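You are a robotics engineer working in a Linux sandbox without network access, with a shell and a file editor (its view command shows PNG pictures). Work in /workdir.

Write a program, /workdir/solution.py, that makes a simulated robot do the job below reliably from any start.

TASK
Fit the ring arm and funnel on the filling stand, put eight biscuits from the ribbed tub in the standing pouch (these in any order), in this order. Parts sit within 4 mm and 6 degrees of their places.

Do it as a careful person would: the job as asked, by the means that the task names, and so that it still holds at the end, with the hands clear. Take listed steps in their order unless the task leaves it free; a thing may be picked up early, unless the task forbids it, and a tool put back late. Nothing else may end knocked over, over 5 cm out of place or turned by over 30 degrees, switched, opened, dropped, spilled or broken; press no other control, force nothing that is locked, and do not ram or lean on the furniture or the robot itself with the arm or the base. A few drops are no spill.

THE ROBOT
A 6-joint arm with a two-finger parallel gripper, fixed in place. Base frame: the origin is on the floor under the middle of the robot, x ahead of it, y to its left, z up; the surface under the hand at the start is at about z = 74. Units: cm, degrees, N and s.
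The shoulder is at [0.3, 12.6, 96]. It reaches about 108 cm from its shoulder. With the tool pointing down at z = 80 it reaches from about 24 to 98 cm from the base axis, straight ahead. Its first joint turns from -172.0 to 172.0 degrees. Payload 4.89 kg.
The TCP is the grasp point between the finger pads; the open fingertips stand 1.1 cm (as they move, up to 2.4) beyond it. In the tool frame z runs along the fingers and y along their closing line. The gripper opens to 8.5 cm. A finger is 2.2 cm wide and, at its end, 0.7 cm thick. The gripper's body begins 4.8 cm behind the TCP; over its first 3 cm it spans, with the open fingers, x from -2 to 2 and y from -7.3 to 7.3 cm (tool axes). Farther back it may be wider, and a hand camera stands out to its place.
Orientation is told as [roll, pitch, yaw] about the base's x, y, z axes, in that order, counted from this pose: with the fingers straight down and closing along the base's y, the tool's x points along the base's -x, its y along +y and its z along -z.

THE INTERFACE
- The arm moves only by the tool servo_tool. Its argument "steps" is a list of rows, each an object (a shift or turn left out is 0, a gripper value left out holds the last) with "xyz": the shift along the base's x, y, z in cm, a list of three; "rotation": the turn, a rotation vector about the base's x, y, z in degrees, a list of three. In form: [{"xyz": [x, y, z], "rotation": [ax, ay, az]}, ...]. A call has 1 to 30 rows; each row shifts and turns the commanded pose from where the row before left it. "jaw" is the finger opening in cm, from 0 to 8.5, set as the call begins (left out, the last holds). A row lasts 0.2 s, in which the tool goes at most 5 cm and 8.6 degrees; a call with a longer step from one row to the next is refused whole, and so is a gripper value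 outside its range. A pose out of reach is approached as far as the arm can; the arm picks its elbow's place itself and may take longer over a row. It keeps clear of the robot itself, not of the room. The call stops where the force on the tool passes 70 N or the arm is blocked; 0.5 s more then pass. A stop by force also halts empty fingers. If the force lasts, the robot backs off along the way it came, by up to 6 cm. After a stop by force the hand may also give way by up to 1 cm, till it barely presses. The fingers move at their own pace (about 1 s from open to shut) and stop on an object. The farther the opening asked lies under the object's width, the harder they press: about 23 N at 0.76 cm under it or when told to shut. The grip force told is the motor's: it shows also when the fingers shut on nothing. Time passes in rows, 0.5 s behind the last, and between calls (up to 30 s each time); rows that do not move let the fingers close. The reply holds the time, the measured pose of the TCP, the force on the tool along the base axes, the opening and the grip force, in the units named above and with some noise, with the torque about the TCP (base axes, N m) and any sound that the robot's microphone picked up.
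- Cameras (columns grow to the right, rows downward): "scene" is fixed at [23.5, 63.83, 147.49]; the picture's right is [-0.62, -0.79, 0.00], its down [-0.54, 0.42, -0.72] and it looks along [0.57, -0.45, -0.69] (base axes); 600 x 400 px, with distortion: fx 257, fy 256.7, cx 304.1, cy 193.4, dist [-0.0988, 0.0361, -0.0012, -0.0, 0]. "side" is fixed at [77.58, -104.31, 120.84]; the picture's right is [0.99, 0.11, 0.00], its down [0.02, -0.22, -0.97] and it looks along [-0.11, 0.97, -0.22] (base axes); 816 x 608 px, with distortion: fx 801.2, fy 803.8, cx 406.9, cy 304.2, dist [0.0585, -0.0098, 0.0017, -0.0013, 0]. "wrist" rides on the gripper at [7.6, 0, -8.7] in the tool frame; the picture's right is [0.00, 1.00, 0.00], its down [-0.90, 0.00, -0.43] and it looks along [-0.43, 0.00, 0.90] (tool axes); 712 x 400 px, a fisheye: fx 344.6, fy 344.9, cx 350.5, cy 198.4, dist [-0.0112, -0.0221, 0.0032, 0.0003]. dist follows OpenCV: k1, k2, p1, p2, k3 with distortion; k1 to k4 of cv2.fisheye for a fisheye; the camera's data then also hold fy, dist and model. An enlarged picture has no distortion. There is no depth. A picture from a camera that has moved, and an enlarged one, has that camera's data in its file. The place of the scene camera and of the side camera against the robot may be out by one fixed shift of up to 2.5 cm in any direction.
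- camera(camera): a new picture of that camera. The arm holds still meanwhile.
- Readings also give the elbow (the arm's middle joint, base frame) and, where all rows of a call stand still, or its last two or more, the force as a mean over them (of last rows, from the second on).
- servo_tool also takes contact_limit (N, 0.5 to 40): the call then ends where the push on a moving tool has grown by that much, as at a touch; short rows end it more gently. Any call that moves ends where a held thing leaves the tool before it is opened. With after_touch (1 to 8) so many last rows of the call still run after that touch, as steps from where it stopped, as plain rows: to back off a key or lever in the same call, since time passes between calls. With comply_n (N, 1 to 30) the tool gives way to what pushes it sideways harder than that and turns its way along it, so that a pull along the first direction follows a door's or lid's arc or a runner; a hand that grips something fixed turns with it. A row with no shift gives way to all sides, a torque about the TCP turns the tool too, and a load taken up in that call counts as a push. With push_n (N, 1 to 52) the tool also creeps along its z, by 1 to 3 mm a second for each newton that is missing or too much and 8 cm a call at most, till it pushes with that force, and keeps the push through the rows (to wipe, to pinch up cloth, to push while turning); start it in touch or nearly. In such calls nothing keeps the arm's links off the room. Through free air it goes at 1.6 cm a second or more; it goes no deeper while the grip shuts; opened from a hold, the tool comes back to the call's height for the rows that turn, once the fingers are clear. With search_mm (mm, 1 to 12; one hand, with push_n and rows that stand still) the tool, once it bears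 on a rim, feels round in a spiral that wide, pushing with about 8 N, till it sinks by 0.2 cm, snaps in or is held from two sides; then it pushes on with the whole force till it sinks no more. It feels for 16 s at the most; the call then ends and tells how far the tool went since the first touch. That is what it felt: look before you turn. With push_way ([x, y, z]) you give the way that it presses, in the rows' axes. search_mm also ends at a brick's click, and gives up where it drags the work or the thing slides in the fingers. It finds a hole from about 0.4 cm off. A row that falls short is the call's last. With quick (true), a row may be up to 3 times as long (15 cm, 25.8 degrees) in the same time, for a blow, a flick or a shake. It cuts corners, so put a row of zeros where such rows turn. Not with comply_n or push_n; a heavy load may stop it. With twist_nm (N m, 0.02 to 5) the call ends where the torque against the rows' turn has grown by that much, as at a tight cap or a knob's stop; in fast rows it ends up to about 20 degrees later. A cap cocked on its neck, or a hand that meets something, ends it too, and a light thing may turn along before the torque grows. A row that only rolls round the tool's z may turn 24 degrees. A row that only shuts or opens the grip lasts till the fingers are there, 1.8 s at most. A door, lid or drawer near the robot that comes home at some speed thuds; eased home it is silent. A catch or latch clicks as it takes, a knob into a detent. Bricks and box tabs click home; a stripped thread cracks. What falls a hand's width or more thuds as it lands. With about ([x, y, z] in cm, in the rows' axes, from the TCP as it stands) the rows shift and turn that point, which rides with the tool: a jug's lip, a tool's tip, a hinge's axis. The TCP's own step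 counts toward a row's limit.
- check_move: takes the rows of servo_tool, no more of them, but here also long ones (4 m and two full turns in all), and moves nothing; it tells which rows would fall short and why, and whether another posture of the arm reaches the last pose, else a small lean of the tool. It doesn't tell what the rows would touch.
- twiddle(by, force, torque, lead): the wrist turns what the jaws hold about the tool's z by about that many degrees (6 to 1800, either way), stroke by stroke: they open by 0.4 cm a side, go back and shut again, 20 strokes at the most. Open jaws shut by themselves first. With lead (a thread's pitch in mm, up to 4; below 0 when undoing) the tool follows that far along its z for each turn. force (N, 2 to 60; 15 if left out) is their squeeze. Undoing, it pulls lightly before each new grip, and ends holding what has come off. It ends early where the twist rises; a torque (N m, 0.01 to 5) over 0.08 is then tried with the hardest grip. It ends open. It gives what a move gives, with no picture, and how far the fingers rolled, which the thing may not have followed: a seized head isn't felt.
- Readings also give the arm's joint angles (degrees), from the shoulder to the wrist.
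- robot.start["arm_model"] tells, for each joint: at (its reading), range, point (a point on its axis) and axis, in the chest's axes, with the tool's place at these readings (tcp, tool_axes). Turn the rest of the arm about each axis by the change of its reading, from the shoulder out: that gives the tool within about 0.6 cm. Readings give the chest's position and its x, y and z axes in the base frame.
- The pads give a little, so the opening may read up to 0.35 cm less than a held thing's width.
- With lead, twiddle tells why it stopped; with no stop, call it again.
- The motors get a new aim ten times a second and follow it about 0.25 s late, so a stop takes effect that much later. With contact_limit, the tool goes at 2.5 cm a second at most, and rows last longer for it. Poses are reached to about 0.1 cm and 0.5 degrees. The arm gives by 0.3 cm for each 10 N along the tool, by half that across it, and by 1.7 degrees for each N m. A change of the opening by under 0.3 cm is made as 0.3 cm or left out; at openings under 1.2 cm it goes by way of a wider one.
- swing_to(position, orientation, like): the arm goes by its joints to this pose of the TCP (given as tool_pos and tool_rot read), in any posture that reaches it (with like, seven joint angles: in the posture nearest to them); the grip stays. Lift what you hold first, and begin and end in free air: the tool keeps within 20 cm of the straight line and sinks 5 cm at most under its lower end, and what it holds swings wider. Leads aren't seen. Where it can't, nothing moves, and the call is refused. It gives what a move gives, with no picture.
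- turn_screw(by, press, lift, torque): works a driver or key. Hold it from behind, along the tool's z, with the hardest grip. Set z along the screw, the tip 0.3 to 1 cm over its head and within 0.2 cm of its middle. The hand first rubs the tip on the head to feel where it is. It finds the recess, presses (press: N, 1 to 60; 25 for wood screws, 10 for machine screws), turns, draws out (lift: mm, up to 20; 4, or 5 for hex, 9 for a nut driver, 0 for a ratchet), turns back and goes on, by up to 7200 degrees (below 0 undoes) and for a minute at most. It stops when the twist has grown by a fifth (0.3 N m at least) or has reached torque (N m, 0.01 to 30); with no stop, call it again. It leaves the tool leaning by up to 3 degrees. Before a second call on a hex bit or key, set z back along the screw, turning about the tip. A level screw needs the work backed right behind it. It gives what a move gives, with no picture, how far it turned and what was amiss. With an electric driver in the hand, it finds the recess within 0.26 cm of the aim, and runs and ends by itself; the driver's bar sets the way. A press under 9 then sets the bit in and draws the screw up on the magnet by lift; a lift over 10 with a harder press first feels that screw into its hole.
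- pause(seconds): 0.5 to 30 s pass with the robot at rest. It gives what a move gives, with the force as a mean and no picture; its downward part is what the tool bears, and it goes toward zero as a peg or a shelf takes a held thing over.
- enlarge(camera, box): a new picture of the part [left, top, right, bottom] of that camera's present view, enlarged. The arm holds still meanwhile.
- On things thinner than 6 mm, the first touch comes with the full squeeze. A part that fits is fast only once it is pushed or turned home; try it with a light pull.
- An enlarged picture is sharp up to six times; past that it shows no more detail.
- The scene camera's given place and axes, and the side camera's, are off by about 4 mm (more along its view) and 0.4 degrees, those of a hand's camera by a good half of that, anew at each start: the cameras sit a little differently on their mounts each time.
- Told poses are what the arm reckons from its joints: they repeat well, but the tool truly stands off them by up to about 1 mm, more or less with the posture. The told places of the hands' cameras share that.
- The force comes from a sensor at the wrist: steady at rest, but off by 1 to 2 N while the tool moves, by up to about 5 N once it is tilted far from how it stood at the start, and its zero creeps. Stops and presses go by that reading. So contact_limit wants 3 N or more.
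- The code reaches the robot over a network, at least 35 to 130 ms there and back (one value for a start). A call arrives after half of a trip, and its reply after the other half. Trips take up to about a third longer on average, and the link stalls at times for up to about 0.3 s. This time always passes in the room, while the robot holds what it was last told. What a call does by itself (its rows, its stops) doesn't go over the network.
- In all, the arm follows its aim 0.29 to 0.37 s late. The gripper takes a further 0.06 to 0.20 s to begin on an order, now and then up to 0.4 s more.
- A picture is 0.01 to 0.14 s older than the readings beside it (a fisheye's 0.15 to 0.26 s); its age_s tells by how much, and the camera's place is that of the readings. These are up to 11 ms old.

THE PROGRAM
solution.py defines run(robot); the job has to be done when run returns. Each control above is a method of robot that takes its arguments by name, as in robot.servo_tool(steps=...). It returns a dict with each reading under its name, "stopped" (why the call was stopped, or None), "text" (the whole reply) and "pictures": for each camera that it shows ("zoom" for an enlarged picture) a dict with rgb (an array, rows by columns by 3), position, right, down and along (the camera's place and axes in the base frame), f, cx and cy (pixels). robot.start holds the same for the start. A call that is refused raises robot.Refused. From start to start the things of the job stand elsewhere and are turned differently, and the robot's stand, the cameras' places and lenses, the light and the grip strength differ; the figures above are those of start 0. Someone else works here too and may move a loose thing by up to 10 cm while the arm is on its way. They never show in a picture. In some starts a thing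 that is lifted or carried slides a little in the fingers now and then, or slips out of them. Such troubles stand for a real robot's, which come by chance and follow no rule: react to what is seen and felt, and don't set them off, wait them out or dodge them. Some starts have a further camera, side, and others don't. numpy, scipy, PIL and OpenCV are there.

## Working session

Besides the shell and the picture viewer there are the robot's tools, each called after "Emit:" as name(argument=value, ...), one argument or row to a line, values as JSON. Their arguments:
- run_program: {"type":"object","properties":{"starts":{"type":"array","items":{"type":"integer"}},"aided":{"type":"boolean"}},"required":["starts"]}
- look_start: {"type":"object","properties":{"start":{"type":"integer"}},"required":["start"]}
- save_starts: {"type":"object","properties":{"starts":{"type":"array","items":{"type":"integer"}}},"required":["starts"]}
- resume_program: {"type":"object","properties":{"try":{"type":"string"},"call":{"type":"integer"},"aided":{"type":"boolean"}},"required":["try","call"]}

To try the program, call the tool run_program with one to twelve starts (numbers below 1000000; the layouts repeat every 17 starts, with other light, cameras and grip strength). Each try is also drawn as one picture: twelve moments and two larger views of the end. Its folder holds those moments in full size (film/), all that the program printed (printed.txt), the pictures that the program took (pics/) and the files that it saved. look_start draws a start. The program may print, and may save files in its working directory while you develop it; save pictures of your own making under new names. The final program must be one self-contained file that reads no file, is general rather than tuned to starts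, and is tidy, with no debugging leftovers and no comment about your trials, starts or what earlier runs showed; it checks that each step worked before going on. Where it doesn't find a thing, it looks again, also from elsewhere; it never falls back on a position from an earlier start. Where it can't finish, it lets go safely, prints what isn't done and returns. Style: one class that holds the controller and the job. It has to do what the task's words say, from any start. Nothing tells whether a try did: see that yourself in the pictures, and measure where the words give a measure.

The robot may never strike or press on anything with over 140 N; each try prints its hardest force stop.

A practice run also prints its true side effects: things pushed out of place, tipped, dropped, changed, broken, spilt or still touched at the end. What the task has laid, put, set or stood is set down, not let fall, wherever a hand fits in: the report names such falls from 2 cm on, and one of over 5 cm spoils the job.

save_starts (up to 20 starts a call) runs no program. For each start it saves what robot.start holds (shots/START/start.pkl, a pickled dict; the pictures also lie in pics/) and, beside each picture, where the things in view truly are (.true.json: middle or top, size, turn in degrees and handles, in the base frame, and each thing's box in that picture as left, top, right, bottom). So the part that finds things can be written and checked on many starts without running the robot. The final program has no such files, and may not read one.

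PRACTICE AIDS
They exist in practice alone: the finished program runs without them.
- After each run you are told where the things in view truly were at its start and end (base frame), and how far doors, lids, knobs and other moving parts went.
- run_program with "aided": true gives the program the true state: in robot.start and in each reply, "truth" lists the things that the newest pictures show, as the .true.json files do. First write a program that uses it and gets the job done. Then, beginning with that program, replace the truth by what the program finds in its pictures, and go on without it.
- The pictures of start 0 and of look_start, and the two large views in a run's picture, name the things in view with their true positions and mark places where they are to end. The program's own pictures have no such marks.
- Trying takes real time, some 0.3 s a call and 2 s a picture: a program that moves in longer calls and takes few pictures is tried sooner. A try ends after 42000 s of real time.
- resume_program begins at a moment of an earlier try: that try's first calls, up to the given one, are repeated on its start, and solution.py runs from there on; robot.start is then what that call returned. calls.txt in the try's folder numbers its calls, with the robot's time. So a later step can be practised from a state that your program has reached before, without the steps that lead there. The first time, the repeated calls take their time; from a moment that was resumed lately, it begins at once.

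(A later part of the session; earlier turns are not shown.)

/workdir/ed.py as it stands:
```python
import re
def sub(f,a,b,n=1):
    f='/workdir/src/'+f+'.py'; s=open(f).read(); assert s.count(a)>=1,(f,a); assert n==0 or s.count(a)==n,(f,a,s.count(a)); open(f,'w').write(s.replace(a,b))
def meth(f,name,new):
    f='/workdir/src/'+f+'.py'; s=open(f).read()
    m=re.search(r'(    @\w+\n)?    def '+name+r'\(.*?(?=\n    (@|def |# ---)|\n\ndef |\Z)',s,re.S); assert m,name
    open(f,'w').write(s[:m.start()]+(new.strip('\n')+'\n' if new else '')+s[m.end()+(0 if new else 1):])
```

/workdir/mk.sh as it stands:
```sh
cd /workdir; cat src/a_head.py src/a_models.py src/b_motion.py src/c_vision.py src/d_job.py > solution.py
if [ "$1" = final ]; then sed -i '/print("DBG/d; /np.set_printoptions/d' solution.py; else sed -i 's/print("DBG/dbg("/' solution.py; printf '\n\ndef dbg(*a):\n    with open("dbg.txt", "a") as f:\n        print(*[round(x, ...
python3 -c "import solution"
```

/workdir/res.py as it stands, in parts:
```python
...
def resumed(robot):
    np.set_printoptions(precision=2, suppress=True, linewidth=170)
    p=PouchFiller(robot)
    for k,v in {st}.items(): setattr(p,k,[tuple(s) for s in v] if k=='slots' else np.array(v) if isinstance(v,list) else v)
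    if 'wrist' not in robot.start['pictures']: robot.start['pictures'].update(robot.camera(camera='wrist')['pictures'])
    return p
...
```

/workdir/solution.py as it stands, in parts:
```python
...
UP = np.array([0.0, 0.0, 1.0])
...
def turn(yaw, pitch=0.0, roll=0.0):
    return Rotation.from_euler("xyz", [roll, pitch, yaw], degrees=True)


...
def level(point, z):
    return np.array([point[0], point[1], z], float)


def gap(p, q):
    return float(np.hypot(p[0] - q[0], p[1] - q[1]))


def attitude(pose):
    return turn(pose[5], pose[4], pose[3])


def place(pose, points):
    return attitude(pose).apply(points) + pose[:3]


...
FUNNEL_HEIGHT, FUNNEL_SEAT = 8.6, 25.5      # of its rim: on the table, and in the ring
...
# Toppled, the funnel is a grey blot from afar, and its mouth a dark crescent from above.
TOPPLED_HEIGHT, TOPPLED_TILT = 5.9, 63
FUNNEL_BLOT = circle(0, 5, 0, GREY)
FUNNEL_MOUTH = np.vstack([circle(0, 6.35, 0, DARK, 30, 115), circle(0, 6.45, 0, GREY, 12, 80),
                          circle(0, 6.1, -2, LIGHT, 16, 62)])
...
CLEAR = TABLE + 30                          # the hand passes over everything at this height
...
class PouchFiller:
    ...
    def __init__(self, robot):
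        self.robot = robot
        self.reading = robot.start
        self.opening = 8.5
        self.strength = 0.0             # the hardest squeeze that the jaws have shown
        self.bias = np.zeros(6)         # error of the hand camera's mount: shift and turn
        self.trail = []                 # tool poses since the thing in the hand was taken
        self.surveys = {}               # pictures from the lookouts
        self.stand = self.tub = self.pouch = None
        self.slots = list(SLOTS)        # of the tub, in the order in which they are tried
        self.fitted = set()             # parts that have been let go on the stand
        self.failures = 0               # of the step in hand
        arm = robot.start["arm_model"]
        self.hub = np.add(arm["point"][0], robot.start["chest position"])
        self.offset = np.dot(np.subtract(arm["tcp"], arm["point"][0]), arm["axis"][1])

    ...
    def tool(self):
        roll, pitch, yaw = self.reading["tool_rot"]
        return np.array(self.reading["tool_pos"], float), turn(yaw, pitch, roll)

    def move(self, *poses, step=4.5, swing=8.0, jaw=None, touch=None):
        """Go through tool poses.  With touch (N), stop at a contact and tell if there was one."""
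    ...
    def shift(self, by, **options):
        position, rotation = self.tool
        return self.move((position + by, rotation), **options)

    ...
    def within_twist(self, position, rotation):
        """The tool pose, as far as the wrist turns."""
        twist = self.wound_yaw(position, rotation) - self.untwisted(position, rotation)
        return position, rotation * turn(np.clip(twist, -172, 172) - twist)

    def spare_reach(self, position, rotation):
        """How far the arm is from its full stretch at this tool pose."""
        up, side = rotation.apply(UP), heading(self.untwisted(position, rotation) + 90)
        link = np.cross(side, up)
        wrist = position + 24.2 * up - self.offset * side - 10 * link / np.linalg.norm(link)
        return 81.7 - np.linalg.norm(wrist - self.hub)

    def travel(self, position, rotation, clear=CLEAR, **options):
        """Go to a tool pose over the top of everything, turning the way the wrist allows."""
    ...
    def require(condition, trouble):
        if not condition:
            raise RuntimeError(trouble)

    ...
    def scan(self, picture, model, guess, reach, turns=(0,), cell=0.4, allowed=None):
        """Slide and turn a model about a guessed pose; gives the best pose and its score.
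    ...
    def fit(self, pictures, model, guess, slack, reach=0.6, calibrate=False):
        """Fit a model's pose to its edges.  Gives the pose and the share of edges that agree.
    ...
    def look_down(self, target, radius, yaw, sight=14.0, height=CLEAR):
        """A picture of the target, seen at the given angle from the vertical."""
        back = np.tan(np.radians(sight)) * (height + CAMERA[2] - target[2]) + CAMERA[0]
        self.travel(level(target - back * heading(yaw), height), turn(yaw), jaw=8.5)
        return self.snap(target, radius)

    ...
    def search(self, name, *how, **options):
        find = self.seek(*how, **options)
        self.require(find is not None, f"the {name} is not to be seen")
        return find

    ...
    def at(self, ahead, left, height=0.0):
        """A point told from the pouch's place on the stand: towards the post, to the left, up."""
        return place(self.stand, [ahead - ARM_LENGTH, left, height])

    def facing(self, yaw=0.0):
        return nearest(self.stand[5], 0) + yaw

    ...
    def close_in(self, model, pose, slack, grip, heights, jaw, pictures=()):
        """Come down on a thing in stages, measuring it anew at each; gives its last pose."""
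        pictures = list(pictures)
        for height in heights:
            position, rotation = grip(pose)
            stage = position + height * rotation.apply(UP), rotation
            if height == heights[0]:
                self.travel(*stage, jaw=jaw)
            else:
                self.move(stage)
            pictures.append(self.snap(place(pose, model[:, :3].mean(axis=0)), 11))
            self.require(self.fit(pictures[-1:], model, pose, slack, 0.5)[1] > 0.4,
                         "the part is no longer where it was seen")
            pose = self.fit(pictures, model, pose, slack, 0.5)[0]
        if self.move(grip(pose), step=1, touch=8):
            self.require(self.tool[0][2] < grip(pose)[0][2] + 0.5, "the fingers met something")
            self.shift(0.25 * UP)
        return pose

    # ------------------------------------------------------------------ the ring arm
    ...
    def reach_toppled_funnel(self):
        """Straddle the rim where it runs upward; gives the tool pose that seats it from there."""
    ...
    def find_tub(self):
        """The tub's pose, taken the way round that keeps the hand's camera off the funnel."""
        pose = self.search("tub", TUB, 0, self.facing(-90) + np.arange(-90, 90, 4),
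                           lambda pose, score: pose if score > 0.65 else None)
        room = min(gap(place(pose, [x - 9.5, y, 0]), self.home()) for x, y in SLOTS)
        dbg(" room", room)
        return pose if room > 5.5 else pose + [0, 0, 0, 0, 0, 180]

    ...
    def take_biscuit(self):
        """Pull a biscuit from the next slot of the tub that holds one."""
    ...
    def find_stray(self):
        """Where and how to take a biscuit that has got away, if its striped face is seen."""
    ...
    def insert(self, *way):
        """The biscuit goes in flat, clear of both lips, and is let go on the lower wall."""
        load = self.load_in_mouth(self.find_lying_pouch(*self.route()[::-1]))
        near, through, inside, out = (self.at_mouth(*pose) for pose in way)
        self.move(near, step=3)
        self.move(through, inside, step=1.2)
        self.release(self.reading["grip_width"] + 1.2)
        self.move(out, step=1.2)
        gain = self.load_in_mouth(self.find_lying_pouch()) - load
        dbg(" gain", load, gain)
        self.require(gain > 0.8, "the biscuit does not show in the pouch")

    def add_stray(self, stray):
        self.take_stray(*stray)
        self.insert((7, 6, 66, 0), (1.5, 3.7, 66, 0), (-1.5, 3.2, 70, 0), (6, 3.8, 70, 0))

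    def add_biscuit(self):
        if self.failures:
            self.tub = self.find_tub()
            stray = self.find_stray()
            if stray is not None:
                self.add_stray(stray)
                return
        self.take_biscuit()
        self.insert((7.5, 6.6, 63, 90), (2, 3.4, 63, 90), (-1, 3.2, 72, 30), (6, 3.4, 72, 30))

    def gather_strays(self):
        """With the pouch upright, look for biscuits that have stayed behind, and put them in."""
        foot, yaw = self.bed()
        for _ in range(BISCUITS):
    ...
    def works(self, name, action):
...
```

```bash
cd /workdir && python3 - <<'EOF'
from ed import *
meth('d_job','reach_toppled_funnel','''    def reach_toppled_funnel(self):
        """Straddle the rim where it runs upward; gives the tool pose that seats it from there."""
        def confirm(pose, score):
            print("DBG blot", pose, score)
            if score < 0.7:
                return None
            picture = self.look_down(pose[:3], 16, 0, sight=1)
            pose[4] = TOPPLED_TILT
            pose = self.scan(picture, FUNNEL_MOUTH, pose, 10, range(0, 360, 4), 0.3)[0]
            pose, agree = self.fit([picture], FUNNEL_MOUTH, pose, slack)
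            print("DBG mouth", pose, agree)
            return pose if agree > 0.6 else None

        def grip(pose):
            rotation = attitude(pose) * turn(0, -TOPPLED_TILT)
            tips = place(pose, [1.4, 6.35 * side, -0.7])
            return self.within_twist(tips + rotation.apply(2.4 * UP), rotation)

        def room(y):
            over = place(pose, [0, 6.35 * y, 0]) + 11 * UP
            return min(gap(over, self.stand) - 12, self.spare_reach(over, turn(0)))

        slack = [2, 2, 0, 0, 0, 10]
        pose = self.search("funnel", FUNNEL_BLOT, TOPPLED_HEIGHT, (0,), confirm, cell=2)
        side = max((1, -1), key=room)
        print("DBG room", room(1), room(-1))
        self.close_in(FUNNEL_MOUTH, pose, slack, grip, (10,), 3.5)
        return grip(np.r_[self.at(0, 0, FUNNEL_SEAT), 0, 0, self.facing(45 * side - 45)])
''')
EOF
sh mk.sh; cat h_funnel.py >> solution.py; echo "CASES=[None,(0,24,185),(-6,26,100),(4,22,-70),(8,26,-140)]" >> solution.py; python3 -c "import solution"
```

```text
(no output)
```

Emit:
resume_program(
  try="072_start99",
  call=78,
  aided=true,
)

```text
start 99: the program ran to its end; ended at 700 s after 357 calls; force stops 0; side effects: fill pouch was pushed out of place; picture: runs/084_start99/film.png
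truly, at the start (base frame, cm): ring arm middle [46.0, 31.2, 75.8], turned 51.0 degrees; wide funnel middle [63.9, 41.2, 78.3], turned -141.0 degrees; biscuit middle [87.1, 6.5, 76.3], turned -70.0 degrees; standing pouch middle [67.9, 19.8, 82.0]; biscuit middle [90.8, 0.1, 76.3], turned -59.0 degrees; biscuit middle [87.3, -1.9, 76.3], turned -59.0 degrees; biscuit middle [93.9, 2.7, 76.3], turned -70.0 degrees; biscuit middle [91.1, 7.7, 76.4], turned -59.0 degrees; biscuit middle [80.6, 2.0, 76.3], turned -59.0 degrees; biscuit middle [83.5, -3.2, 76.3], turned -70.0 degrees; biscuit middle [84.1, 3.8, 76.4], turned -59.0 degrees
truly, at the end (base frame, cm): ring arm middle [69.7, 21.6, 95.2], turned -45.0 degrees; wide funnel middle [45.6, 30.2, 79.4], turned 37.0 degrees; biscuit middle [87.1, 6.5, 76.3], turned -70.0 degrees; standing pouch middle [60.4, 8.8, 81.2]; biscuit middle [90.8, 0.1, 76.3], turned -59.0 degrees; biscuit middle [87.3, -1.9, 76.3], turned -59.0 degrees; biscuit middle [93.9, 2.7, 76.3], turned -70.0 degrees; biscuit middle [91.1, 7.7, 76.4], turned -59.0 degrees; biscuit middle [80.6, 2.0, 76.3], turned -59.0 degrees; biscuit middle [83.5, -3.2, 76.3], turned -70.0 degrees; biscuit middle [84.1, 3.8, 76.4], turned -59.0 degrees; ring rest middle [47.0, 25.9, 75.0], turned -43.0 degrees
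truly, parts that move: light switch rocker turns from -7 (shut) to 7 (open) degrees: 7 at the start, 7 to 7 on the way, 7 at the end
None [([72.1, 42.8, 78.7], 63)]
Trouble (funnel): the part is no longer where it was seen
Trouble (funnel): the part is no longer where it was seen
Trouble (funnel): the part is no longer where it was seen
True 294.7 [([67.8, 19.9, 95.2], 2)]
(0, 24, 185) [([54.9, 39.5, 78.7], 63)]
Trouble (funnel): the part is no longer where it was seen
Trouble (funnel): the part is no longer where it was seen
True 486.2 [([67.9, 19.8, 95.2], 2)]
(-6, 26, 100) [([45.6, 30.2, 79.4], 65)]
Trouble (funnel): the part is no longer where it was seen
Trouble (funnel): the funnel is not to be seen
Trouble (funnel): the part is no longer where it was seen
Trouble (funnel): the funnel is not to be seen
Trouble (funnel): the part is no longer where it was seen
False 699.4 [([45.6, 30.2, 79.4], 65)]
```

```bash
cd /workdir && d=$(ls -d runs/*_start99 | tail -1); echo $d; grep -v "^ state" $d/dbg.txt | cut -c1-170 | head -70
```

```text
runs/084_start99
 step funnel 134.4
 blot [72.  42.  79.9  0.   0.   0. ] 0.92
 mouth [76.15 43.73 79.9   0.   63.   13.36] 0.78
 room 5.43 -0.3
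 trouble the part is no longer where it was seen 163.2 [74.72 49.82 90.76] 3.55 0.1 None
 step funnel 165.7
 blot [76.  46.  79.9  0.   0.   0. ] 0.92
 mouth [76.15 43.7  79.9   0.   63.   13.38] 0.79
 room 5.44 -0.33
 trouble the part is no longer where it was seen 197.2 [74.72 49.87 90.76] 3.48 0.1 None
 step funnel 199.8
 blot [72.  42.  79.9  0.   0.   0. ] 0.91
 mouth [76.15 43.72 79.9   0.   63.   13.31] 0.79
 room 5.43 -0.32
 trouble the part is no longer where it was seen 231.3 [74.66 49.93 90.8 ] 3.52 0.0 None
 step funnel 233.8
 blot [72.  42.  79.9  0.   0.   0. ] 0.93
 mouth [76.16 43.73 79.9   0.   63.   13.33] 0.81
 room 5.41 -0.3
 grasp 0.53 31.0
 down [ 0.01 -0.02  0.15]
 funnel [-0.19  0.05 -0.13  0.29 -1.09  0.  ] 0.85
 step funnel 322.6
 blot [54.  42.  79.9  0.   0.   0. ] 0.94
 mouth [ 51.16  40.55  79.9    0.    63.   162.96] 0.95
 room 14.48 17.56
 trouble the part is no longer where it was seen 364.4 [52.99 46.57 90.78] 3.48 0.0 None
 step funnel 367.8
 blot [54.  42.  79.9  0.   0.   0. ] 0.93
 mouth [ 51.15  40.58  79.9    0.    63.   162.98] 0.95
 room 14.49 17.59
 trouble the part is no longer where it was seen 409.3 [53.11 46.55 90.76] 3.55 0.0 None
 step funnel 411.8
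 blot [54.  42.  79.9  0.   0.   0. ] 0.94
 mouth [ 51.14  40.57  79.9    0.    63.   162.95] 0.9
 room 14.5 17.58
 grasp 0.4 30.2
 down [-0.1  -0.02  1.08]
 funnel [-0.02 -0.07 -0.12  0.7  -0.99  0.  ] 0.81
 step funnel 512.5
 blot [44.  30.  79.9  0.   0.   0. ] 0.89
 mouth [45.16 34.25 79.9   0.   63.   97.31] 0.6
 room 24.33 12.63
 trouble the part is no longer where it was seen 545.4 [38.79 33.37 90.83] 3.48 0.0 None
 step funnel 548.8
 blot [44.  30.  79.9  0.   0.   0. ] 0.9
 mouth [45.19 34.23 79.9   0.   63.   97.24] 0.59
 blot [47.  30.  79.9  0.   0.   0. ] 0.88
 mouth [46.41 34.43 79.9   0.   63.   89.47] 0.54
 blot [46.  28.  79.9  0.   0.   0. ] 0.76
 mouth [ 45.97  33.29  79.9    0.    63.   107.34] 0.38
 blot [77.   6.  79.9  0.   0.   0. ] 0.74
 mouth [84.88 -0.88 79.9   0.   63.   26.4 ] 0.41
 blot [47.  34.  79.9  0.   0.   0. ] 1.0
 mouth [50.49 33.27 79.9   0.   63.   66.21] 0.36
 trouble the funnel is not to be seen 588.9 [ 54.01  33.98 104.  ] 8.47 0.2 None
 step funnel 591.1
 blot [44.  30.  79.9  0.   0.   0. ] 0.91
 mouth [45.18 34.21 79.9   0.   63.   97.25] 0.62
 room 24.3 12.59
 trouble the part is no longer where it was seen 620.7 [38.76 33.45 90.75] 3.55 0.0 None
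 step funnel 623.2
 blot [44.  30.  79.9  0.   0.   0. ] 0.91
 mouth [45.13 34.22 79.9   0.   63.   97.31] 0.57
 blot [47.  30.  79.9  0.   0.   0. ] 0.88
 mouth [46.02 34.45 79.9   0.   63.   91.4 ] 0.58
 blot [46.  28.  79.9  0.   0.   0. ] 0.77
 mouth [ 46.3   31.09  79.9    0.    63.   141.6 ] 0.22
 blot [59.  12.  79.9  0.   0.   0. ] 0.72
 mouth [ 62.67  18.1   79.9    0.    63.   208.56] 0.17
```

```bash
cd /workdir && python3 - <<'EOF'
from ed import *
sub('d_job','''        if self.move(grip(pose), step=1, touch=8):
            self.require(self.tool[0][2] < grip(pose)[0][2] + 0.5, "the fingers met something")
            self.shift(0.25 * UP)
        return pose
''','''        self.straddle(*grip(pose))

    def straddle(self, position, rotation):
        """Lower the open fingers round a thing."""
        if self.move((position, rotation), step=1, touch=8):
            self.require(self.tool[0][2] < position[2] + 0.5, "the fingers met something")
            self.shift(0.25 * UP)
''')
sub('d_job','"""Come down on a thing in stages, measuring it anew at each; gives its last pose."""','"""Come down on a thing in stages, measuring it anew at each."""')
sub('d_job','''        slack = [2, 2, 0, 0, 0, 10]
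        pose = self.search("funnel"''','''        pose = self.search("funnel"''')
sub('d_job','self.fit([picture], FUNNEL_MOUTH, pose, slack)','self.fit([picture], FUNNEL_MOUTH, pose, [2, 2, 0.3, 0, 2, 10])')
sub('d_job','''        self.close_in(FUNNEL_MOUTH, pose, slack, grip, (10,), 3.5)
''','''        position, rotation = grip(pose)
        self.travel(position + 10 * UP, rotation, jaw=3.5)
        self.straddle(position, rotation)
''')
EOF
sh mk.sh; cat h_funnel.py >> solution.py; echo "CASES=[None,(0,24,195),(4,22,-70),(8,26,-140),(10,24,70),(-6,26,100)]" >> solution.py; python3 -c "import solution"
```

```text
(no output)
```

Emit:
resume_program(
  try="072_start99",
  call=78,
  aided=true,
)

```text
start 99: the program ran to its end; ended at 641 s after 278 calls; force stops 0; side effects: fill pouch was pushed out of place; picture: runs/085_start99/film.png
truly, at the start (base frame, cm): ring arm middle [46.0, 31.2, 75.8], turned 51.0 degrees; wide funnel middle [63.9, 41.2, 78.3], turned -141.0 degrees; biscuit middle [87.1, 6.5, 76.3], turned -70.0 degrees; standing pouch middle [67.9, 19.8, 82.0]; biscuit middle [90.8, 0.1, 76.3], turned -59.0 degrees; biscuit middle [87.3, -1.9, 76.3], turned -59.0 degrees; biscuit middle [93.9, 2.7, 76.3], turned -70.0 degrees; biscuit middle [91.1, 7.7, 76.4], turned -59.0 degrees; biscuit middle [80.6, 2.0, 76.3], turned -59.0 degrees; biscuit middle [83.5, -3.2, 76.3], turned -70.0 degrees; biscuit middle [84.1, 3.8, 76.4], turned -59.0 degrees
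truly, at the end (base frame, cm): ring arm middle [69.7, 21.6, 95.2], turned -45.0 degrees; wide funnel middle [67.8, 19.9, 95.2], turned 124.0 degrees; biscuit middle [87.1, 6.5, 76.3], turned -70.0 degrees; standing pouch middle [60.4, 8.8, 81.2]; biscuit middle [90.8, 0.1, 76.3], turned -59.0 degrees; biscuit middle [87.3, -1.9, 76.3], turned -59.0 degrees; biscuit middle [93.9, 2.7, 76.3], turned -70.0 degrees; biscuit middle [91.1, 7.7, 76.4], turned -59.0 degrees; biscuit middle [80.6, 2.0, 76.3], turned -59.0 degrees; biscuit middle [83.5, -3.2, 76.3], turned -70.0 degrees; biscuit middle [84.1, 3.8, 76.4], turned -59.0 degrees; leaflet middle [99.8, 28.3, 87.3], turned -44.0 degrees; ring rest middle [47.0, 25.9, 75.0], turned -43.0 degrees; ribbed tub middle [87.6, 2.2, 75.1], turned -60.0 degrees
truly, parts that move: light switch rocker turns from -7 (shut) to 7 (open) degrees: 7 at the start, 7 to 7 on the way, 7 at the end
None [([72.1, 42.8, 78.7], 63)]
True 191.2 [([67.9, 19.8, 95.2], 2)]
(0, 24, 195) [([68.9, 46.3, 78.7], 63)]
True 281.1 [([67.8, 19.9, 95.2], 2)]
(4, 22, -70) [([53.7, 41.4, 78.7], 63)]
True 370.8 [([67.9, 19.7, 95.2], 2)]
(8, 26, -140) [([58.4, 46.5, 78.7], 63)]
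True 469.4 [([67.8, 19.8, 95.1], 2)]
(10, 24, 70) [([56.7, 40.2, 78.7], 63)]
True 554.5 [([67.9, 19.8, 95.2], 2)]
(-6, 26, 100) [([45.7, 30.1, 79.4], 64)]
True 640.5 [([67.8, 19.9, 95.2], 2)]
```

```bash
cd /workdir && d=$(ls -d runs/*_start99 | tail -1); echo $d; grep -v "^ state\|blot\|room" $d/dbg.txt | cut -c1-170 | head -50
```

```text
runs/085_start99
 step funnel 134.4
 mouth [76.13 43.71 80.19  0.   63.4  13.33] 0.78
 grasp 0.53 31.1
 down [-0.02 -0.03  1.  ]
 funnel [-0.07  0.01 -0.13  0.09 -1.01  0.  ] 0.82
 step funnel 219.7
 mouth [72.21 48.91 80.13  0.   63.35 49.1 ] 0.84
 grasp 0.55 32.0
 down [ 0.    0.04 -0.07]
 funnel [-0.18  0.11 -0.13  0.18 -1.25  0.  ] 0.81
 step funnel 304.4
 mouth [ 54.5   37.43  80.15   0.    63.26 279.82] 0.97
 grasp 0.48 31.5
 down [-0.1  -0.01  0.73]
 funnel [ 0.02 -0.18 -0.12  1.19 -0.33  0.  ] 0.82
 step funnel 395.1
 mouth [ 55.45  43.98  80.14   0.    63.02 219.09] 0.93
 grasp 0.48 30.8
 down [ 0.08 -0.07 -0.21]
 funnel [-0.15 -0.08 -0.12  0.36 -0.68  0.  ] 0.82
 step funnel 494.6
 mouth [58.32 43.92 80.1   0.   63.24 68.02] 0.83
 grasp 0.48 31.3
 down [0.04 0.08 0.05]
 funnel [-0.14 -0.08 -0.14  0.45 -1.65  0.  ] 0.82
 step funnel 580.6
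 mouth [ 45.05  34.02  80.75   0.    64.69 100.14] 0.81
 grasp 0.43 29.8
 down [-0.01 -0.    0.02]
 funnel [-0.21  0.03 -0.13  0.35 -1.5   0.  ] 0.86
```

```bash
cd /workdir && python3 - <<'EOF'
from ed import *
sub('a_models','TOPPLED_HEIGHT, TOPPLED_TILT = 5.9, 63','TOPPLED_HEIGHT, TOPPLED_TILT = 6.15, 63')
sub('b_motion','''        self.failures = 0  ''','''        self.unseen = False             # a biscuit was let go in the pouch but has not shown there
        self.failures = 0  ''')
sub('d_job','''        self.move(out, step=1.2)
''','''        self.unseen = True
        self.move(out, step=1.2)
''')
sub('d_job','''"the biscuit does not show in the pouch")
''','''"the biscuit does not show in the pouch")
        self.unseen = False
''')
meth('d_job','add_biscuit','''    def add_biscuit(self):
        unseen, self.unseen = self.unseen, False
        if self.failures:
            self.tub = self.find_tub()
            stray = self.find_stray()
            if stray is not None:
                self.add_stray(stray)
                return
            if unseen:                  # it is deep in the pouch, or gather_strays will find it
                return
        self.take_biscuit()
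        self.insert((7.5, 6.6, 63, 90), (2, 3.4, 63, 90), (-1, 3.2, 72, 30), (6, 3.4, 72, 30))
''')
EOF
sh mk.sh final; awk 'length>100' solution.py; python3 -m pyflakes solution.py 2>/dev/null; sh mk.sh; tail -8 solution.py
```

```text
def run(robot):
    PouchFiller(robot).run()


def dbg(*a):
    with open("dbg.txt", "a") as f:
        print(*[round(x, 2) if isinstance(x, float) else x for x in a], file=f)
```

Emit:
run_program(
  starts=[88,99,51,61,83,93,46,85,100,101,102,103],
)

```text
start 88: the program ran to its end; ended at 684 s after 360 calls; force stops 0; side effects: none; picture: runs/086_start88/film.png
truly, at the start (base frame, cm): ring arm middle [46.0, 17.3, 75.8], turned 14.0 degrees; wide funnel middle [70.1, 35.6, 78.3], turned -157.0 degrees; biscuit middle [80.2, -12.0, 76.4], turned -21.0 degrees; standing pouch middle [71.4, 9.2, 82.0]; biscuit middle [80.9, -8.0, 76.3], turned -32.0 degrees; biscuit middle [87.8, -10.8, 76.3], turned -21.0 degrees; biscuit middle [84.0, -17.9, 76.3], turned -32.0 degrees; biscuit middle [88.6, -6.9, 76.3], turned -32.0 degrees; biscuit middle [86.2, -14.5, 76.3], turned -21.0 degrees; biscuit middle [83.3, -4.6, 76.4], turned -21.0 degrees; biscuit middle [78.6, -15.6, 76.3], turned -21.0 degrees; ring rest middle [51.9, 16.6, 75.0], turned -40.0 degrees
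truly, at the end (base frame, cm): ring arm middle [73.3, 11.0, 95.2], turned -45.0 degrees; wide funnel middle [71.4, 9.2, 95.2], turned -157.0 degrees; biscuit middle [72.3, 11.5, 77.0], turned -27.0 degrees; standing pouch middle [71.2, 9.4, 82.1]; biscuit middle [70.4, 9.8, 75.3], turned -67.0 degrees; biscuit middle [69.3, 11.0, 75.6], turned -39.0 degrees; biscuit middle [72.4, 8.0, 75.2], turned 4.0 degrees; biscuit middle [72.9, 8.4, 76.1], turned 18.0 degrees; biscuit middle [73.5, 8.3, 76.7], turned 6.0 degrees; biscuit middle [73.7, 7.6, 77.2], turned 6.0 degrees; biscuit middle [68.8, 11.2, 76.1], turned -42.0 degrees
truly, parts that move: light switch rocker turns from -7 (shut) to 7 (open) degrees: 7 at the start, 7 to 7 on the way, 7 at the end
Done.

start 99: the program ran to its end; ended at 751 s after 382 calls; force stops 0; side effects: none; picture: runs/086_start99/film.png
truly, at the start (base frame, cm): ring arm middle [46.0, 31.2, 75.8], turned 51.0 degrees; wide funnel middle [63.9, 41.2, 78.3], turned -141.0 degrees; biscuit middle [87.1, 6.5, 76.3], turned -70.0 degrees; standing pouch middle [67.9, 19.8, 82.0]; biscuit middle [90.8, 0.1, 76.3], turned -59.0 degrees; biscuit middle [87.3, -1.9, 76.3], turned -59.0 degrees; biscuit middle [93.9, 2.7, 76.3], turned -70.0 degrees; biscuit middle [91.1, 7.7, 76.4], turned -59.0 degrees; biscuit middle [80.6, 2.0, 76.3], turned -59.0 degrees; biscuit middle [83.5, -3.2, 76.3], turned -70.0 degrees; biscuit middle [84.1, 3.8, 76.4], turned -59.0 degrees
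truly, at the end (base frame, cm): ring arm middle [69.7, 21.6, 95.2], turned -45.0 degrees; wide funnel middle [68.0, 19.7, 95.2], turned -144.0 degrees; biscuit middle [68.8, 22.2, 76.9], turned -32.0 degrees; standing pouch middle [68.0, 20.8, 82.1]; biscuit middle [65.8, 21.7, 75.9], turned 15.0 degrees; biscuit middle [69.1, 19.6, 75.8], turned -11.0 degrees; biscuit middle [65.5, 22.2, 75.2], turned -53.0 degrees; biscuit middle [69.2, 18.9, 75.2], turned -70.0 degrees; biscuit middle [67.5, 20.4, 76.4], turned 13.0 degrees; biscuit middle [66.5, 20.5, 77.1], turned -22.0 degrees; biscuit middle [69.7, 19.0, 76.9], turned -52.0 degrees
truly, parts that move: light switch rocker turns from -7 (shut) to 7 (open) degrees: 7 at the start, 7 to 7 on the way, 7 at the end
Done.

start 51: the program ran to its end; ended at 774 s after 396 calls; force stops 0; side effects: none; picture: runs/086_start51/film.png
truly, at the start (base frame, cm): ring arm middle [45.0, 25.7, 75.9], turned 36.0 degrees; wide funnel middle [66.8, 44.3, 78.3], turned -45.0 degrees; biscuit middle [84.8, -2.7, 76.4], turned -83.0 degrees; standing pouch middle [67.9, 12.7, 82.0]; biscuit middle [81.5, -9.6, 76.3], turned -83.0 degrees; biscuit middle [76.8, -3.5, 76.4], turned -83.0 degrees; biscuit middle [85.3, -8.5, 76.3], turned -94.0 degrees; biscuit middle [77.5, -10.0, 76.3], turned -83.0 degrees; biscuit middle [73.4, -9.7, 76.3], turned -94.0 degrees; biscuit middle [80.7, -2.2, 76.3], turned -93.0 degrees; biscuit middle [72.8, -3.7, 76.3], turned -83.0 degrees
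truly, at the end (base frame, cm): ring arm middle [69.7, 14.5, 95.2], turned -45.0 degrees; wide funnel middle [67.9, 12.8, 95.2], turned -45.0 degrees; biscuit middle [65.8, 14.6, 75.9], turned -12.0 degrees; standing pouch middle [67.8, 13.6, 82.1]; biscuit middle [68.4, 11.9, 75.2], turned -64.0 degrees; biscuit middle [66.7, 12.7, 75.8], turned -71.0 degrees; biscuit middle [68.5, 12.0, 76.7], turned 4.0 degrees; biscuit middle [69.7, 13.1, 76.4], turned 13.0 degrees; biscuit middle [68.7, 14.4, 76.4], turned -3.0 degrees; biscuit middle [67.4, 15.5, 76.8], turned -64.0 degrees; biscuit middle [65.3, 15.5, 76.3], turned -157.0 degrees
truly, parts that move: light switch rocker turns from -7 (shut) to 7 (open) degrees: 7 at the start, 7 to 7 on the way, 7 at the end
Trouble (fit the ring arm): stopped in row 4: the held thing left the tool; the commanded pose is now the measured one
Done.

start 61: the program ran to its end; ended at 710 s after 374 calls; force stops 0; side effects: none; picture: runs/086_start61/film.png
truly, at the start (base frame, cm): ring arm middle [47.4, 27.9, 76.4], turned -53.0 degrees; wide funnel middle [69.7, 42.9, 78.3], turned 146.0 degrees; biscuit middle [80.8, -9.8, 76.3], turned -55.0 degrees; standing pouch middle [71.4, 16.3, 82.0]; biscuit middle [87.0, -4.6, 76.3], turned -44.0 degrees; biscuit middle [85.2, 2.8, 76.4], turned -43.0 degrees; biscuit middle [79.5, -2.9, 76.4], turned -43.0 degrees; biscuit middle [89.2, -1.3, 76.3], turned -55.0 degrees; biscuit middle [81.7, 0.6, 76.3], turned -54.0 degrees; biscuit middle [76.6, -5.6, 76.3], turned -44.0 degrees; biscuit middle [84.1, -7.4, 76.3], turned -44.0 degrees; ring rest middle [47.3, 27.8, 75.0], turned -53.0 degrees
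truly, at the end (base frame, cm): ring arm middle [73.3, 18.1, 95.2], turned -45.0 degrees; wide funnel middle [71.4, 16.3, 95.2], turned 146.0 degrees; biscuit middle [72.1, 18.1, 76.8], turned -29.0 degrees; standing pouch middle [71.5, 16.7, 82.1]; biscuit middle [73.2, 16.8, 75.2], turned -80.0 degrees; biscuit middle [69.3, 17.8, 75.2], turned -80.0 degrees; biscuit middle [70.1, 16.4, 76.5], turned -38.0 degrees; biscuit middle [70.2, 19.3, 76.9], turned -87.0 degrees; biscuit middle [74.2, 15.2, 76.1], turned 82.0 degrees; biscuit middle [72.3, 15.4, 76.0], turned -96.0 degrees; biscuit middle [71.8, 15.6, 76.6], turned -64.0 degrees
truly, parts that move: light switch rocker turns from -7 (shut) to 7 (open) degrees: 7 at the start, 7 to 7 on the way, 7 at the end
Done.

start 83: the program ran to its end; ended at 809 s after 413 calls; force stops 0; side effects: none; picture: runs/086_start83/film.png
truly, at the start (base frame, cm): ring arm middle [30.9, 31.7, 75.5], turned -101.0 degrees; wide funnel middle [59.6, 45.0, 78.3], turned -55.0 degrees; biscuit middle [86.0, 5.1, 76.3], turned -66.0 degrees; standing pouch middle [60.8, 19.8, 82.0]; biscuit middle [76.0, -1.7, 76.3], turned -66.0 degrees; biscuit middle [78.9, 8.3, 76.3], turned -65.0 degrees; biscuit middle [79.8, 0.0, 76.3], turned -55.0 degrees; biscuit middle [83.1, 2.2, 76.3], turned -55.0 degrees; biscuit middle [72.7, 3.2, 76.3], turned -55.0 degrees; biscuit middle [82.7, 9.8, 76.4], turned -54.0 degrees; biscuit middle [76.1, 5.3, 76.4], turned -54.0 degrees; ring rest middle [40.0, 28.5, 75.0], turned -29.0 degrees; light switch rocker middle [62.5, 76.7, 124.3], turned to 7.0 degrees (shut -7.0, open 7.0)
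truly, at the end (base frame, cm): ring arm middle [62.6, 21.6, 95.2], turned -45.0 degrees; wide funnel middle [60.8, 19.9, 95.2], turned 152.0 degrees; biscuit middle [58.5, 21.4, 75.2], turned -97.0 degrees; standing pouch middle [60.5, 20.0, 82.0]; biscuit middle [62.4, 18.6, 75.2], turned -43.0 degrees; biscuit middle [61.5, 19.2, 75.8], turned -11.0 degrees; biscuit middle [59.9, 20.6, 76.6], turned -59.0 degrees; biscuit middle [62.2, 21.7, 76.8], turned -52.0 degrees; biscuit middle [59.8, 19.5, 76.0], turned -42.0 degrees; biscuit middle [58.3, 21.8, 76.7], turned -61.0 degrees; biscuit middle [58.1, 23.2, 76.8], turned -36.0 degrees
truly, parts that move: light switch rocker turns from -7 (shut) to 7 (open) degrees: 7 at the start, 7 to 7 on the way, 7 at the end
Trouble (fit the funnel): stopped in row 5: the held thing left the tool; the commanded pose is now the measured one
Trouble (fit the funnel): the funnel is not in its place
Done.

start 93: the program ran to its end; ended at 757 s after 388 calls; force stops 0; side effects: none; picture: runs/086_start93/film.png
truly, at the start (base frame, cm): ring arm middle [59.8, 24.0, 76.1], turned -63.0 degrees; wide funnel middle [72.5, 39.5, 78.3], turned 153.0 degrees; biscuit middle [82.6, -1.5, 76.4], turned -54.0 degrees; standing pouch middle [78.5, 16.3, 82.0]; biscuit middle [79.2, -3.6, 76.3], turned -55.0 degrees; biscuit middle [89.2, 3.0, 76.4], turned -54.0 degrees; biscuit middle [82.5, -8.5, 76.3], turned -66.0 degrees; biscuit middle [92.4, -1.8, 76.3], turned -66.0 degrees; biscuit middle [86.2, -6.8, 76.3], turned -55.0 degrees; biscuit middle [89.6, -4.6, 76.3], turned -55.0 degrees; biscuit middle [85.4, 1.5, 76.3], turned -65.0 degrees
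truly, at the end (base frame, cm): ring arm middle [80.3, 18.1, 95.2], turned -45.0 degrees; wide funnel middle [78.5, 16.2, 95.2], turned 151.0 degrees; biscuit middle [79.9, 18.3, 76.9], turned -32.0 degrees; standing pouch middle [78.5, 17.0, 82.0]; biscuit middle [78.4, 14.9, 76.9], turned -30.0 degrees; biscuit middle [76.7, 18.0, 75.2], turned -53.0 degrees; biscuit middle [79.9, 16.8, 76.4], turned 2.0 degrees; biscuit middle [80.4, 15.9, 76.4], turned -40.0 degrees; biscuit middle [80.1, 15.0, 76.6], turned -8.0 degrees; biscuit middle [76.3, 18.1, 75.9], turned -113.0 degrees; biscuit middle [78.9, 18.3, 76.5], turned -88.0 degrees
truly, parts that move: light switch rocker turns from -7 (shut) to 7 (open) degrees: 7 at the start, 7 to 7 on the way, 7 at the end
Trouble (fit the ring arm): the arm fell short
Done.

start 46: the program ran to its end; ended at 751 s after 385 calls; force stops 0; side effects: none; picture: runs/086_start46/film.png
truly, at the start (base frame, cm): ring arm middle [48.3, 25.9, 76.5], turned 94.0 degrees; wide funnel middle [66.9, 46.8, 78.3], turned 155.0 degrees; biscuit middle [84.8, 0.6, 76.4], turned -59.0 degrees; standing pouch middle [71.4, 16.3, 82.0]; biscuit middle [81.3, -1.2, 76.3], turned -59.0 degrees; biscuit middle [84.1, -6.4, 76.3], turned -70.0 degrees; biscuit middle [94.6, -0.5, 76.3], turned -70.0 degrees; biscuit middle [91.8, 4.5, 76.4], turned -59.0 degrees; biscuit middle [91.5, -3.1, 76.3], turned -59.0 degrees; biscuit middle [88.0, -5.1, 76.3], turned -59.0 degrees; biscuit middle [87.8, 3.3, 76.3], turned -70.0 degrees
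truly, at the end (base frame, cm): ring arm middle [73.2, 18.1, 95.2], turned -45.0 degrees; wide funnel middle [71.5, 16.2, 95.2], turned 150.0 degrees; biscuit middle [71.9, 19.1, 77.1], turned -25.0 degrees; standing pouch middle [71.1, 16.9, 82.1]; biscuit middle [71.9, 17.0, 75.7], turned 77.0 degrees; biscuit middle [72.8, 15.6, 75.2], turned 29.0 degrees; biscuit middle [70.6, 17.2, 76.2], turned -34.0 degrees; biscuit middle [69.5, 18.6, 75.2], turned -96.0 degrees; biscuit middle [68.6, 18.5, 76.5], turned -51.0 degrees; biscuit middle [74.2, 15.4, 76.5], turned -24.0 degrees; biscuit middle [70.8, 15.9, 76.8], turned -9.0 degrees
truly, parts that move: light switch rocker turns from -7 (shut) to 7 (open) degrees: 7 at the start, 7 to 7 on the way, 7 at the end
Done.

start 85: the program ran to its end; ended at 740 s after 379 calls; force stops 0; side effects: none; picture: runs/086_start85/film.png
truly, at the start (base frame, cm): ring arm middle [45.0, 25.7, 75.9], turned 36.0 degrees; wide funnel middle [66.8, 44.3, 78.3], turned -45.0 degrees; biscuit middle [84.8, -2.7, 76.4], turned -83.0 degrees; standing pouch middle [67.9, 12.7, 82.0]; biscuit middle [81.5, -9.6, 76.3], turned -83.0 degrees; biscuit middle [76.8, -3.5, 76.4], turned -83.0 degrees; biscuit middle [85.3, -8.5, 76.3], turned -94.0 degrees; biscuit middle [77.5, -10.0, 76.3], turned -83.0 degrees; biscuit middle [73.4, -9.7, 76.3], turned -94.0 degrees; biscuit middle [80.7, -2.2, 76.3], turned -93.0 degrees; biscuit middle [72.8, -3.7, 76.3], turned -83.0 degrees; ring rest middle [45.1, 23.2, 75.0], turned -50.0 degrees
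truly, at the end (base frame, cm): ring arm middle [69.7, 14.6, 95.2], turned -45.0 degrees; wide funnel middle [67.9, 12.8, 95.2], turned -46.0 degrees; biscuit middle [69.0, 15.4, 77.1], turned -32.0 degrees; standing pouch middle [67.5, 13.4, 82.0]; biscuit middle [69.4, 14.3, 76.9], turned -174.0 degrees; biscuit middle [68.6, 12.0, 75.2], turned 13.0 degrees; biscuit middle [67.1, 12.2, 76.8], turned -20.0 degrees; biscuit middle [69.0, 11.3, 77.2], turned -57.0 degrees; biscuit middle [69.2, 13.0, 77.1], turned -45.0 degrees; biscuit middle [66.3, 13.2, 75.7], turned -61.0 degrees; biscuit middle [65.2, 15.5, 75.9], turned -57.0 degrees
truly, parts that move: light switch rocker turns from -7 (shut) to 7 (open) degrees: 7 at the start, 7 to 7 on the way, 7 at the end
Done.

start 100: the program ran to its end; ended at 733 s after 379 calls; force stops 0; side effects: none; picture: runs/086_start100/film.png
truly, at the start (base frame, cm): ring arm middle [30.9, 31.7, 75.5], turned -101.0 degrees; wide funnel middle [59.6, 45.0, 78.3], turned -55.0 degrees; biscuit middle [86.0, 5.1, 76.3], turned -66.0 degrees; standing pouch middle [60.8, 19.8, 82.0]; biscuit middle [76.0, -1.7, 76.3], turned -66.0 degrees; biscuit middle [78.9, 8.3, 76.3], turned -65.0 degrees; biscuit middle [79.8, 0.0, 76.3], turned -55.0 degrees; biscuit middle [83.1, 2.2, 76.3], turned -55.0 degrees; biscuit middle [72.7, 3.2, 76.3], turned -55.0 degrees; biscuit middle [82.7, 9.8, 76.4], turned -54.0 degrees; biscuit middle [76.1, 5.3, 76.4], turned -54.0 degrees
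truly, at the end (base frame, cm): ring arm middle [62.7, 21.6, 95.2], turned -45.0 degrees; wide funnel middle [60.8, 19.8, 95.2], turned -57.0 degrees; biscuit middle [62.0, 22.2, 77.0], turned -27.0 degrees; standing pouch middle [61.0, 20.6, 82.1]; biscuit middle [62.7, 19.0, 75.2], turned -7.0 degrees; biscuit middle [59.3, 21.5, 75.8], turned -43.0 degrees; biscuit middle [58.6, 21.9, 75.2], turned -87.0 degrees; biscuit middle [62.0, 20.1, 75.7], turned -43.0 degrees; biscuit middle [61.7, 19.7, 76.4], turned -24.0 degrees; biscuit middle [64.2, 19.0, 76.5], turned -26.0 degrees; biscuit middle [61.0, 19.8, 77.0], turned -22.0 degrees
truly, parts that move: light switch rocker turns from -7 (shut) to 7 (open) degrees: 7 at the start, 7 to 7 on the way, 7 at the end
Done.

start 101: the program ran to its end; ended at 733 s after 382 calls; force stops 0; side effects: none; picture: runs/086_start101/film.png
truly, at the start (base frame, cm): ring arm middle [41.3, 26.2, 76.4], turned -47.0 degrees; wide funnel middle [59.0, 44.2, 78.3], turned -21.0 degrees; biscuit middle [81.4, -3.8, 76.3], turned -53.0 degrees; standing pouch middle [64.3, 16.3, 82.0]; biscuit middle [80.9, 3.7, 76.4], turned -53.0 degrees; biscuit middle [74.5, -8.0, 76.3], turned -64.0 degrees; biscuit middle [77.1, 2.1, 76.3], turned -64.0 degrees; biscuit middle [74.4, -0.9, 76.4], turned -53.0 degrees; biscuit middle [71.1, -3.1, 76.3], turned -53.0 degrees; biscuit middle [84.2, -1.0, 76.3], turned -64.0 degrees; biscuit middle [78.2, -6.2, 76.3], turned -53.0 degrees; ribbed tub middle [78.0, -2.1, 75.1], turned -54.0 degrees
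truly, at the end (base frame, cm): ring arm middle [66.2, 18.1, 95.2], turned -45.0 degrees; wide funnel middle [64.4, 16.3, 95.2], turned -21.0 degrees; biscuit middle [66.5, 17.8, 76.8], turned -34.0 degrees; standing pouch middle [64.5, 17.1, 82.1]; biscuit middle [62.8, 17.7, 75.2], turned -115.0 degrees; biscuit middle [63.0, 17.4, 75.9], turned -35.0 degrees; biscuit middle [65.3, 18.0, 76.4], turned -66.0 degrees; biscuit middle [67.0, 16.0, 76.4], turned 63.0 degrees; biscuit middle [62.2, 18.8, 76.3], turned -54.0 degrees; biscuit middle [62.1, 18.7, 77.1], turned -75.0 degrees; biscuit middle [65.6, 15.6, 75.1], turned -80.0 degrees
truly, parts that move: light switch rocker turns from -7 (shut) to 7 (open) degrees: 7 at the start, 7 to 7 on the way, 7 at the end
Done.

start 102: the program ran to its end; ended at 736 s after 379 calls; force stops 0; side effects: none; picture: runs/086_start102/film.png
truly, at the start (base frame, cm): ring arm middle [45.0, 25.7, 75.9], turned 36.0 degrees; wide funnel middle [66.8, 44.3, 78.3], turned -45.0 degrees; biscuit middle [84.8, -2.7, 76.4], turned -83.0 degrees; standing pouch middle [67.9, 12.7, 82.0]; biscuit middle [81.5, -9.6, 76.3], turned -83.0 degrees; biscuit middle [76.8, -3.5, 76.4], turned -83.0 degrees; biscuit middle [85.3, -8.5, 76.3], turned -94.0 degrees; biscuit middle [77.5, -10.0, 76.3], turned -83.0 degrees; biscuit middle [73.4, -9.7, 76.3], turned -94.0 degrees; biscuit middle [80.7, -2.2, 76.3], turned -93.0 degrees; biscuit middle [72.8, -3.7, 76.3], turned -83.0 degrees; ring rest middle [45.1, 23.2, 75.0], turned -50.0 degrees
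truly, at the end (base frame, cm): ring arm middle [69.7, 14.6, 95.2], turned -45.0 degrees; wide funnel middle [67.8, 12.7, 95.2], turned -45.0 degrees; biscuit middle [67.6, 15.5, 77.1], turned -24.0 degrees; standing pouch middle [67.4, 12.9, 82.0]; biscuit middle [65.2, 14.6, 75.2], turned 27.0 degrees; biscuit middle [68.6, 12.0, 75.8], turned 40.0 degrees; biscuit middle [68.2, 13.4, 75.9], turned -10.0 degrees; biscuit middle [65.3, 14.5, 76.1], turned -71.0 degrees; biscuit middle [68.5, 13.0, 76.9], turned 42.0 degrees; biscuit middle [69.2, 11.1, 75.4], turned 23.0 degrees; biscuit middle [69.5, 12.2, 77.6], turned -14.0 degrees
truly, parts that move: light switch rocker turns from -7 (shut) to 7 (open) degrees: 7 at the start, 7 to 7 on the way, 7 at the end
Done.

start 103: the program ran to its end; ended at 710 s after 369 calls; force stops 0; side effects: none; picture: runs/086_start103/film.png
truly, at the start (base frame, cm): ring arm middle [50.4, 25.6, 76.0], turned -164.0 degrees; wide funnel middle [67.1, 43.2, 78.3], turned 83.0 degrees; biscuit middle [85.5, 2.5, 76.3], turned -37.0 degrees; standing pouch middle [75.0, 19.8, 82.0]; biscuit middle [82.4, -4.9, 76.3], turned -27.0 degrees; biscuit middle [93.2, 2.9, 76.3], turned -38.0 degrees; biscuit middle [92.0, -0.9, 76.3], turned -27.0 degrees; biscuit middle [88.1, 5.6, 76.4], turned -26.0 degrees; biscuit middle [90.1, -4.5, 76.3], turned -27.0 degrees; biscuit middle [84.4, -1.5, 76.4], turned -26.0 degrees; biscuit middle [87.6, -7.7, 76.3], turned -38.0 degrees
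truly, at the end (base frame, cm): ring arm middle [76.8, 21.6, 95.2], turned -45.0 degrees; wide funnel middle [75.0, 19.7, 95.2], turned 82.0 degrees; biscuit middle [75.2, 22.5, 77.1], turned -26.0 degrees; standing pouch middle [74.7, 20.1, 82.1]; biscuit middle [72.9, 21.3, 75.6], turned -81.0 degrees; biscuit middle [72.9, 22.1, 76.8], turned -111.0 degrees; biscuit middle [73.8, 19.6, 75.4], turned 0.0 degrees; biscuit middle [76.0, 18.3, 75.1], turned 56.0 degrees; biscuit middle [76.8, 18.5, 75.9], turned 9.0 degrees; biscuit middle [77.3, 18.5, 76.5], turned -16.0 degrees; biscuit middle [73.3, 20.4, 76.6], turned 4.0 degrees
truly, parts that move: light switch rocker turns from -7 (shut) to 7 (open) degrees: 7 at the start, 7 to 7 on the way, 7 at the end
Done.
```

```bash
cd /workdir && for d in runs/086_*; do echo $d $(grep -o "'strength': [0-9.]*" $d/dbg.txt | tail -1) $(grep -A1 "^ *tub" $d/dbg.txt | grep grasp | awk '{printf "%s ",$3}') "| gain" $(grep gain $d/dbg.txt | awk '{printf "%s ",$3}'); done; grep -v "^ state" runs/086_start93/dbg.txt | sed -n '/fit the ring arm/,/fit the funnel/p' | cut -c1-160; grep -v "^ state" runs/086_start83/dbg.txt | sed -n '/fit the funnel/,/lay the/p' | cut -c1-160; sed -n 26,48p runs/086_start93/calls.txt | tr '\n' ';'
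```

```text
runs/086_start100 'strength': 22.1 21.0 21.1 21.5 21.8 20.7 21.7 21.4 20.9 | gain 10.21 8.93 7.45 3.76 8.62 6.18 9.01 8.19
runs/086_start101 'strength': 34.3 8.3 7.5 8.1 7.9 6.4 8.6 8.0 6.8 | gain 3.69 8.71 9.31 7.88 7.82 8.05 9.73 4.69
runs/086_start102 'strength': 40.6 9.2 7.7 10.0 9.1 8.4 9.7 9.6 8.0 | gain 3.23 9.1 10.26 9.02 8.97 8.0 6.5 8.29
runs/086_start103 'strength': 34.3 8.0 7.1 7.8 7.4 7.0 8.0 7.8 6.7 | gain 9.27 8.79 6.69 3.97 8.84 9.96 9.61 7.53
runs/086_start46 'strength': 36.1 8.9 7.9 8.4 7.9 7.7 8.6 8.7 7.1 | gain 8.71 8.57 6.55 6.38 9.57 8.95 9.81 7.75
runs/086_start51 'strength': 38.4 8.7 7.2 8.9 8.2 8.1 9.0 8.5 7.5 | gain 10.54 8.3 10.25 7.7 9.17 9.3 10.02 8.56
runs/086_start61 'strength': 42.4 9.6 8.5 10.0 9.9 9.0 9.6 9.4 8.1 | gain 7.8 8.84 9.6 8.72 8.63 6.38 6.73 5.44
runs/086_start83 'strength': 35.0 8.4 7.4 8.5 8.5 7.2 8.0 8.1 7.6 | gain 7.48 6.82 5.38 7.4 9.31 9.67 7.82 8.04
runs/086_start85 'strength': 44.7 10.1 9.6 10.5 9.2 8.8 9.5 10.1 9.0 | gain 6.76 8.89 5.95 8.89 9.11 5.49 5.68 4.27
runs/086_start88 'strength': 42.3 10.1 8.6 9.8 9.0 7.9 8.7 9.2 8.5 | gain 6.08 9.25 6.84 9.49 9.54 8.36 9.08 7.2
runs/086_start93 'strength': 30.4 26.8 28.9 27.2 28.4 28.3 29.1 27.6 29.0 | gain 10.01 5.54 8.14 4.03 5.27 4.97 9.63 7.64
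runs/086_start99 'strength': 34.0 8.4 7.1 8.9 7.6 7.4 7.3 7.7 6.6 | gain 9.53 5.64 7.6 5.27 4.68 7.5 7.48 8.53
 step fit the ring arm 48.2
 grasp 2.49 30.4
 held [ 0.03  0.04 -0.1   0.04  0.97  0.08] 0.94
 down -0.07
 down -0.09
 trouble the arm fell short 82.4 [ 82.06  19.92 102.71] 8.51 0.0 None
 step fit the ring arm 84.4
 seated [ 0.02  0.02 -0.    0.67 -0.57  0.23] 0.58
 step fit the funnel 91.2
 step fit the funnel 92.2
 grasp 0.2 28.3
 trouble stopped in row 5: the held thing left the tool; the commanded pose is now the measured one 109.7 [55.13 40.56 99.38] 0.0 28.1 None
 step fit the funnel 112.5
 blot [48.   46.   80.15  0.    0.    0.  ] 0.92
 mouth [ 46.22  47.31  80.18   0.    63.44 168.05] 0.88
 room 14.86 21.64
 grasp 0.52 31.7
 down [-0.11 -0.09  2.31]
 funnel [ -2.2    0.29   1.62  -5.5  -31.45   0.  ] 0.49
 trouble the funnel is not in its place 177.7 [ 62.    21.06 107.  ] 8.52 0.1 None
 step fit the funnel 180.0
 funnel [-0.11  0.01 -0.14  0.68 -0.93  0.  ] 0.81
 step lay the pouch down 189.1
26 48.2 s servo_tool;27 52.5 s servo_tool;28 53.6 s pause;29 53.7 s enlarge;30 57.3 s servo_tool;31 58.4 s pause;32 58.5 s enlarge;33 60.8 s servo_tool;34 61.9 s pause;35 62.0 s camera;36 64.8 s servo_tool;37 66.3 s servo_tool;38 67.8 s servo_tool;39 70.9 s servo_tool;40 72.0 s pause;41 72.2 s camera;42 73.3 s servo_tool;43 77.6 s servo_tool;44 78.9 s servo_tool;45 81.1 s servo_tool;46 82.4 s servo_tool;47 83.3 s servo_tool;48 84.4 s servo_tool;
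```

```bash
cd /workdir && sh mk.sh; python3 res.py 086_start93 "fit the ring arm"; cat >> solution.py <<'EOF'
def run(robot):
    p=resumed(robot); p.opening=4.5
    print(p.tool[0],p.spare_reach(*p.tool),p.spare_reach(level(p.tool[0],CLEAR),p.tool[1]))
    p.works('x',p.ring_arm_on_stand); print(p.reading['text'])
EOF
```

```text
 step fit the ring arm 48.2 call 26
```

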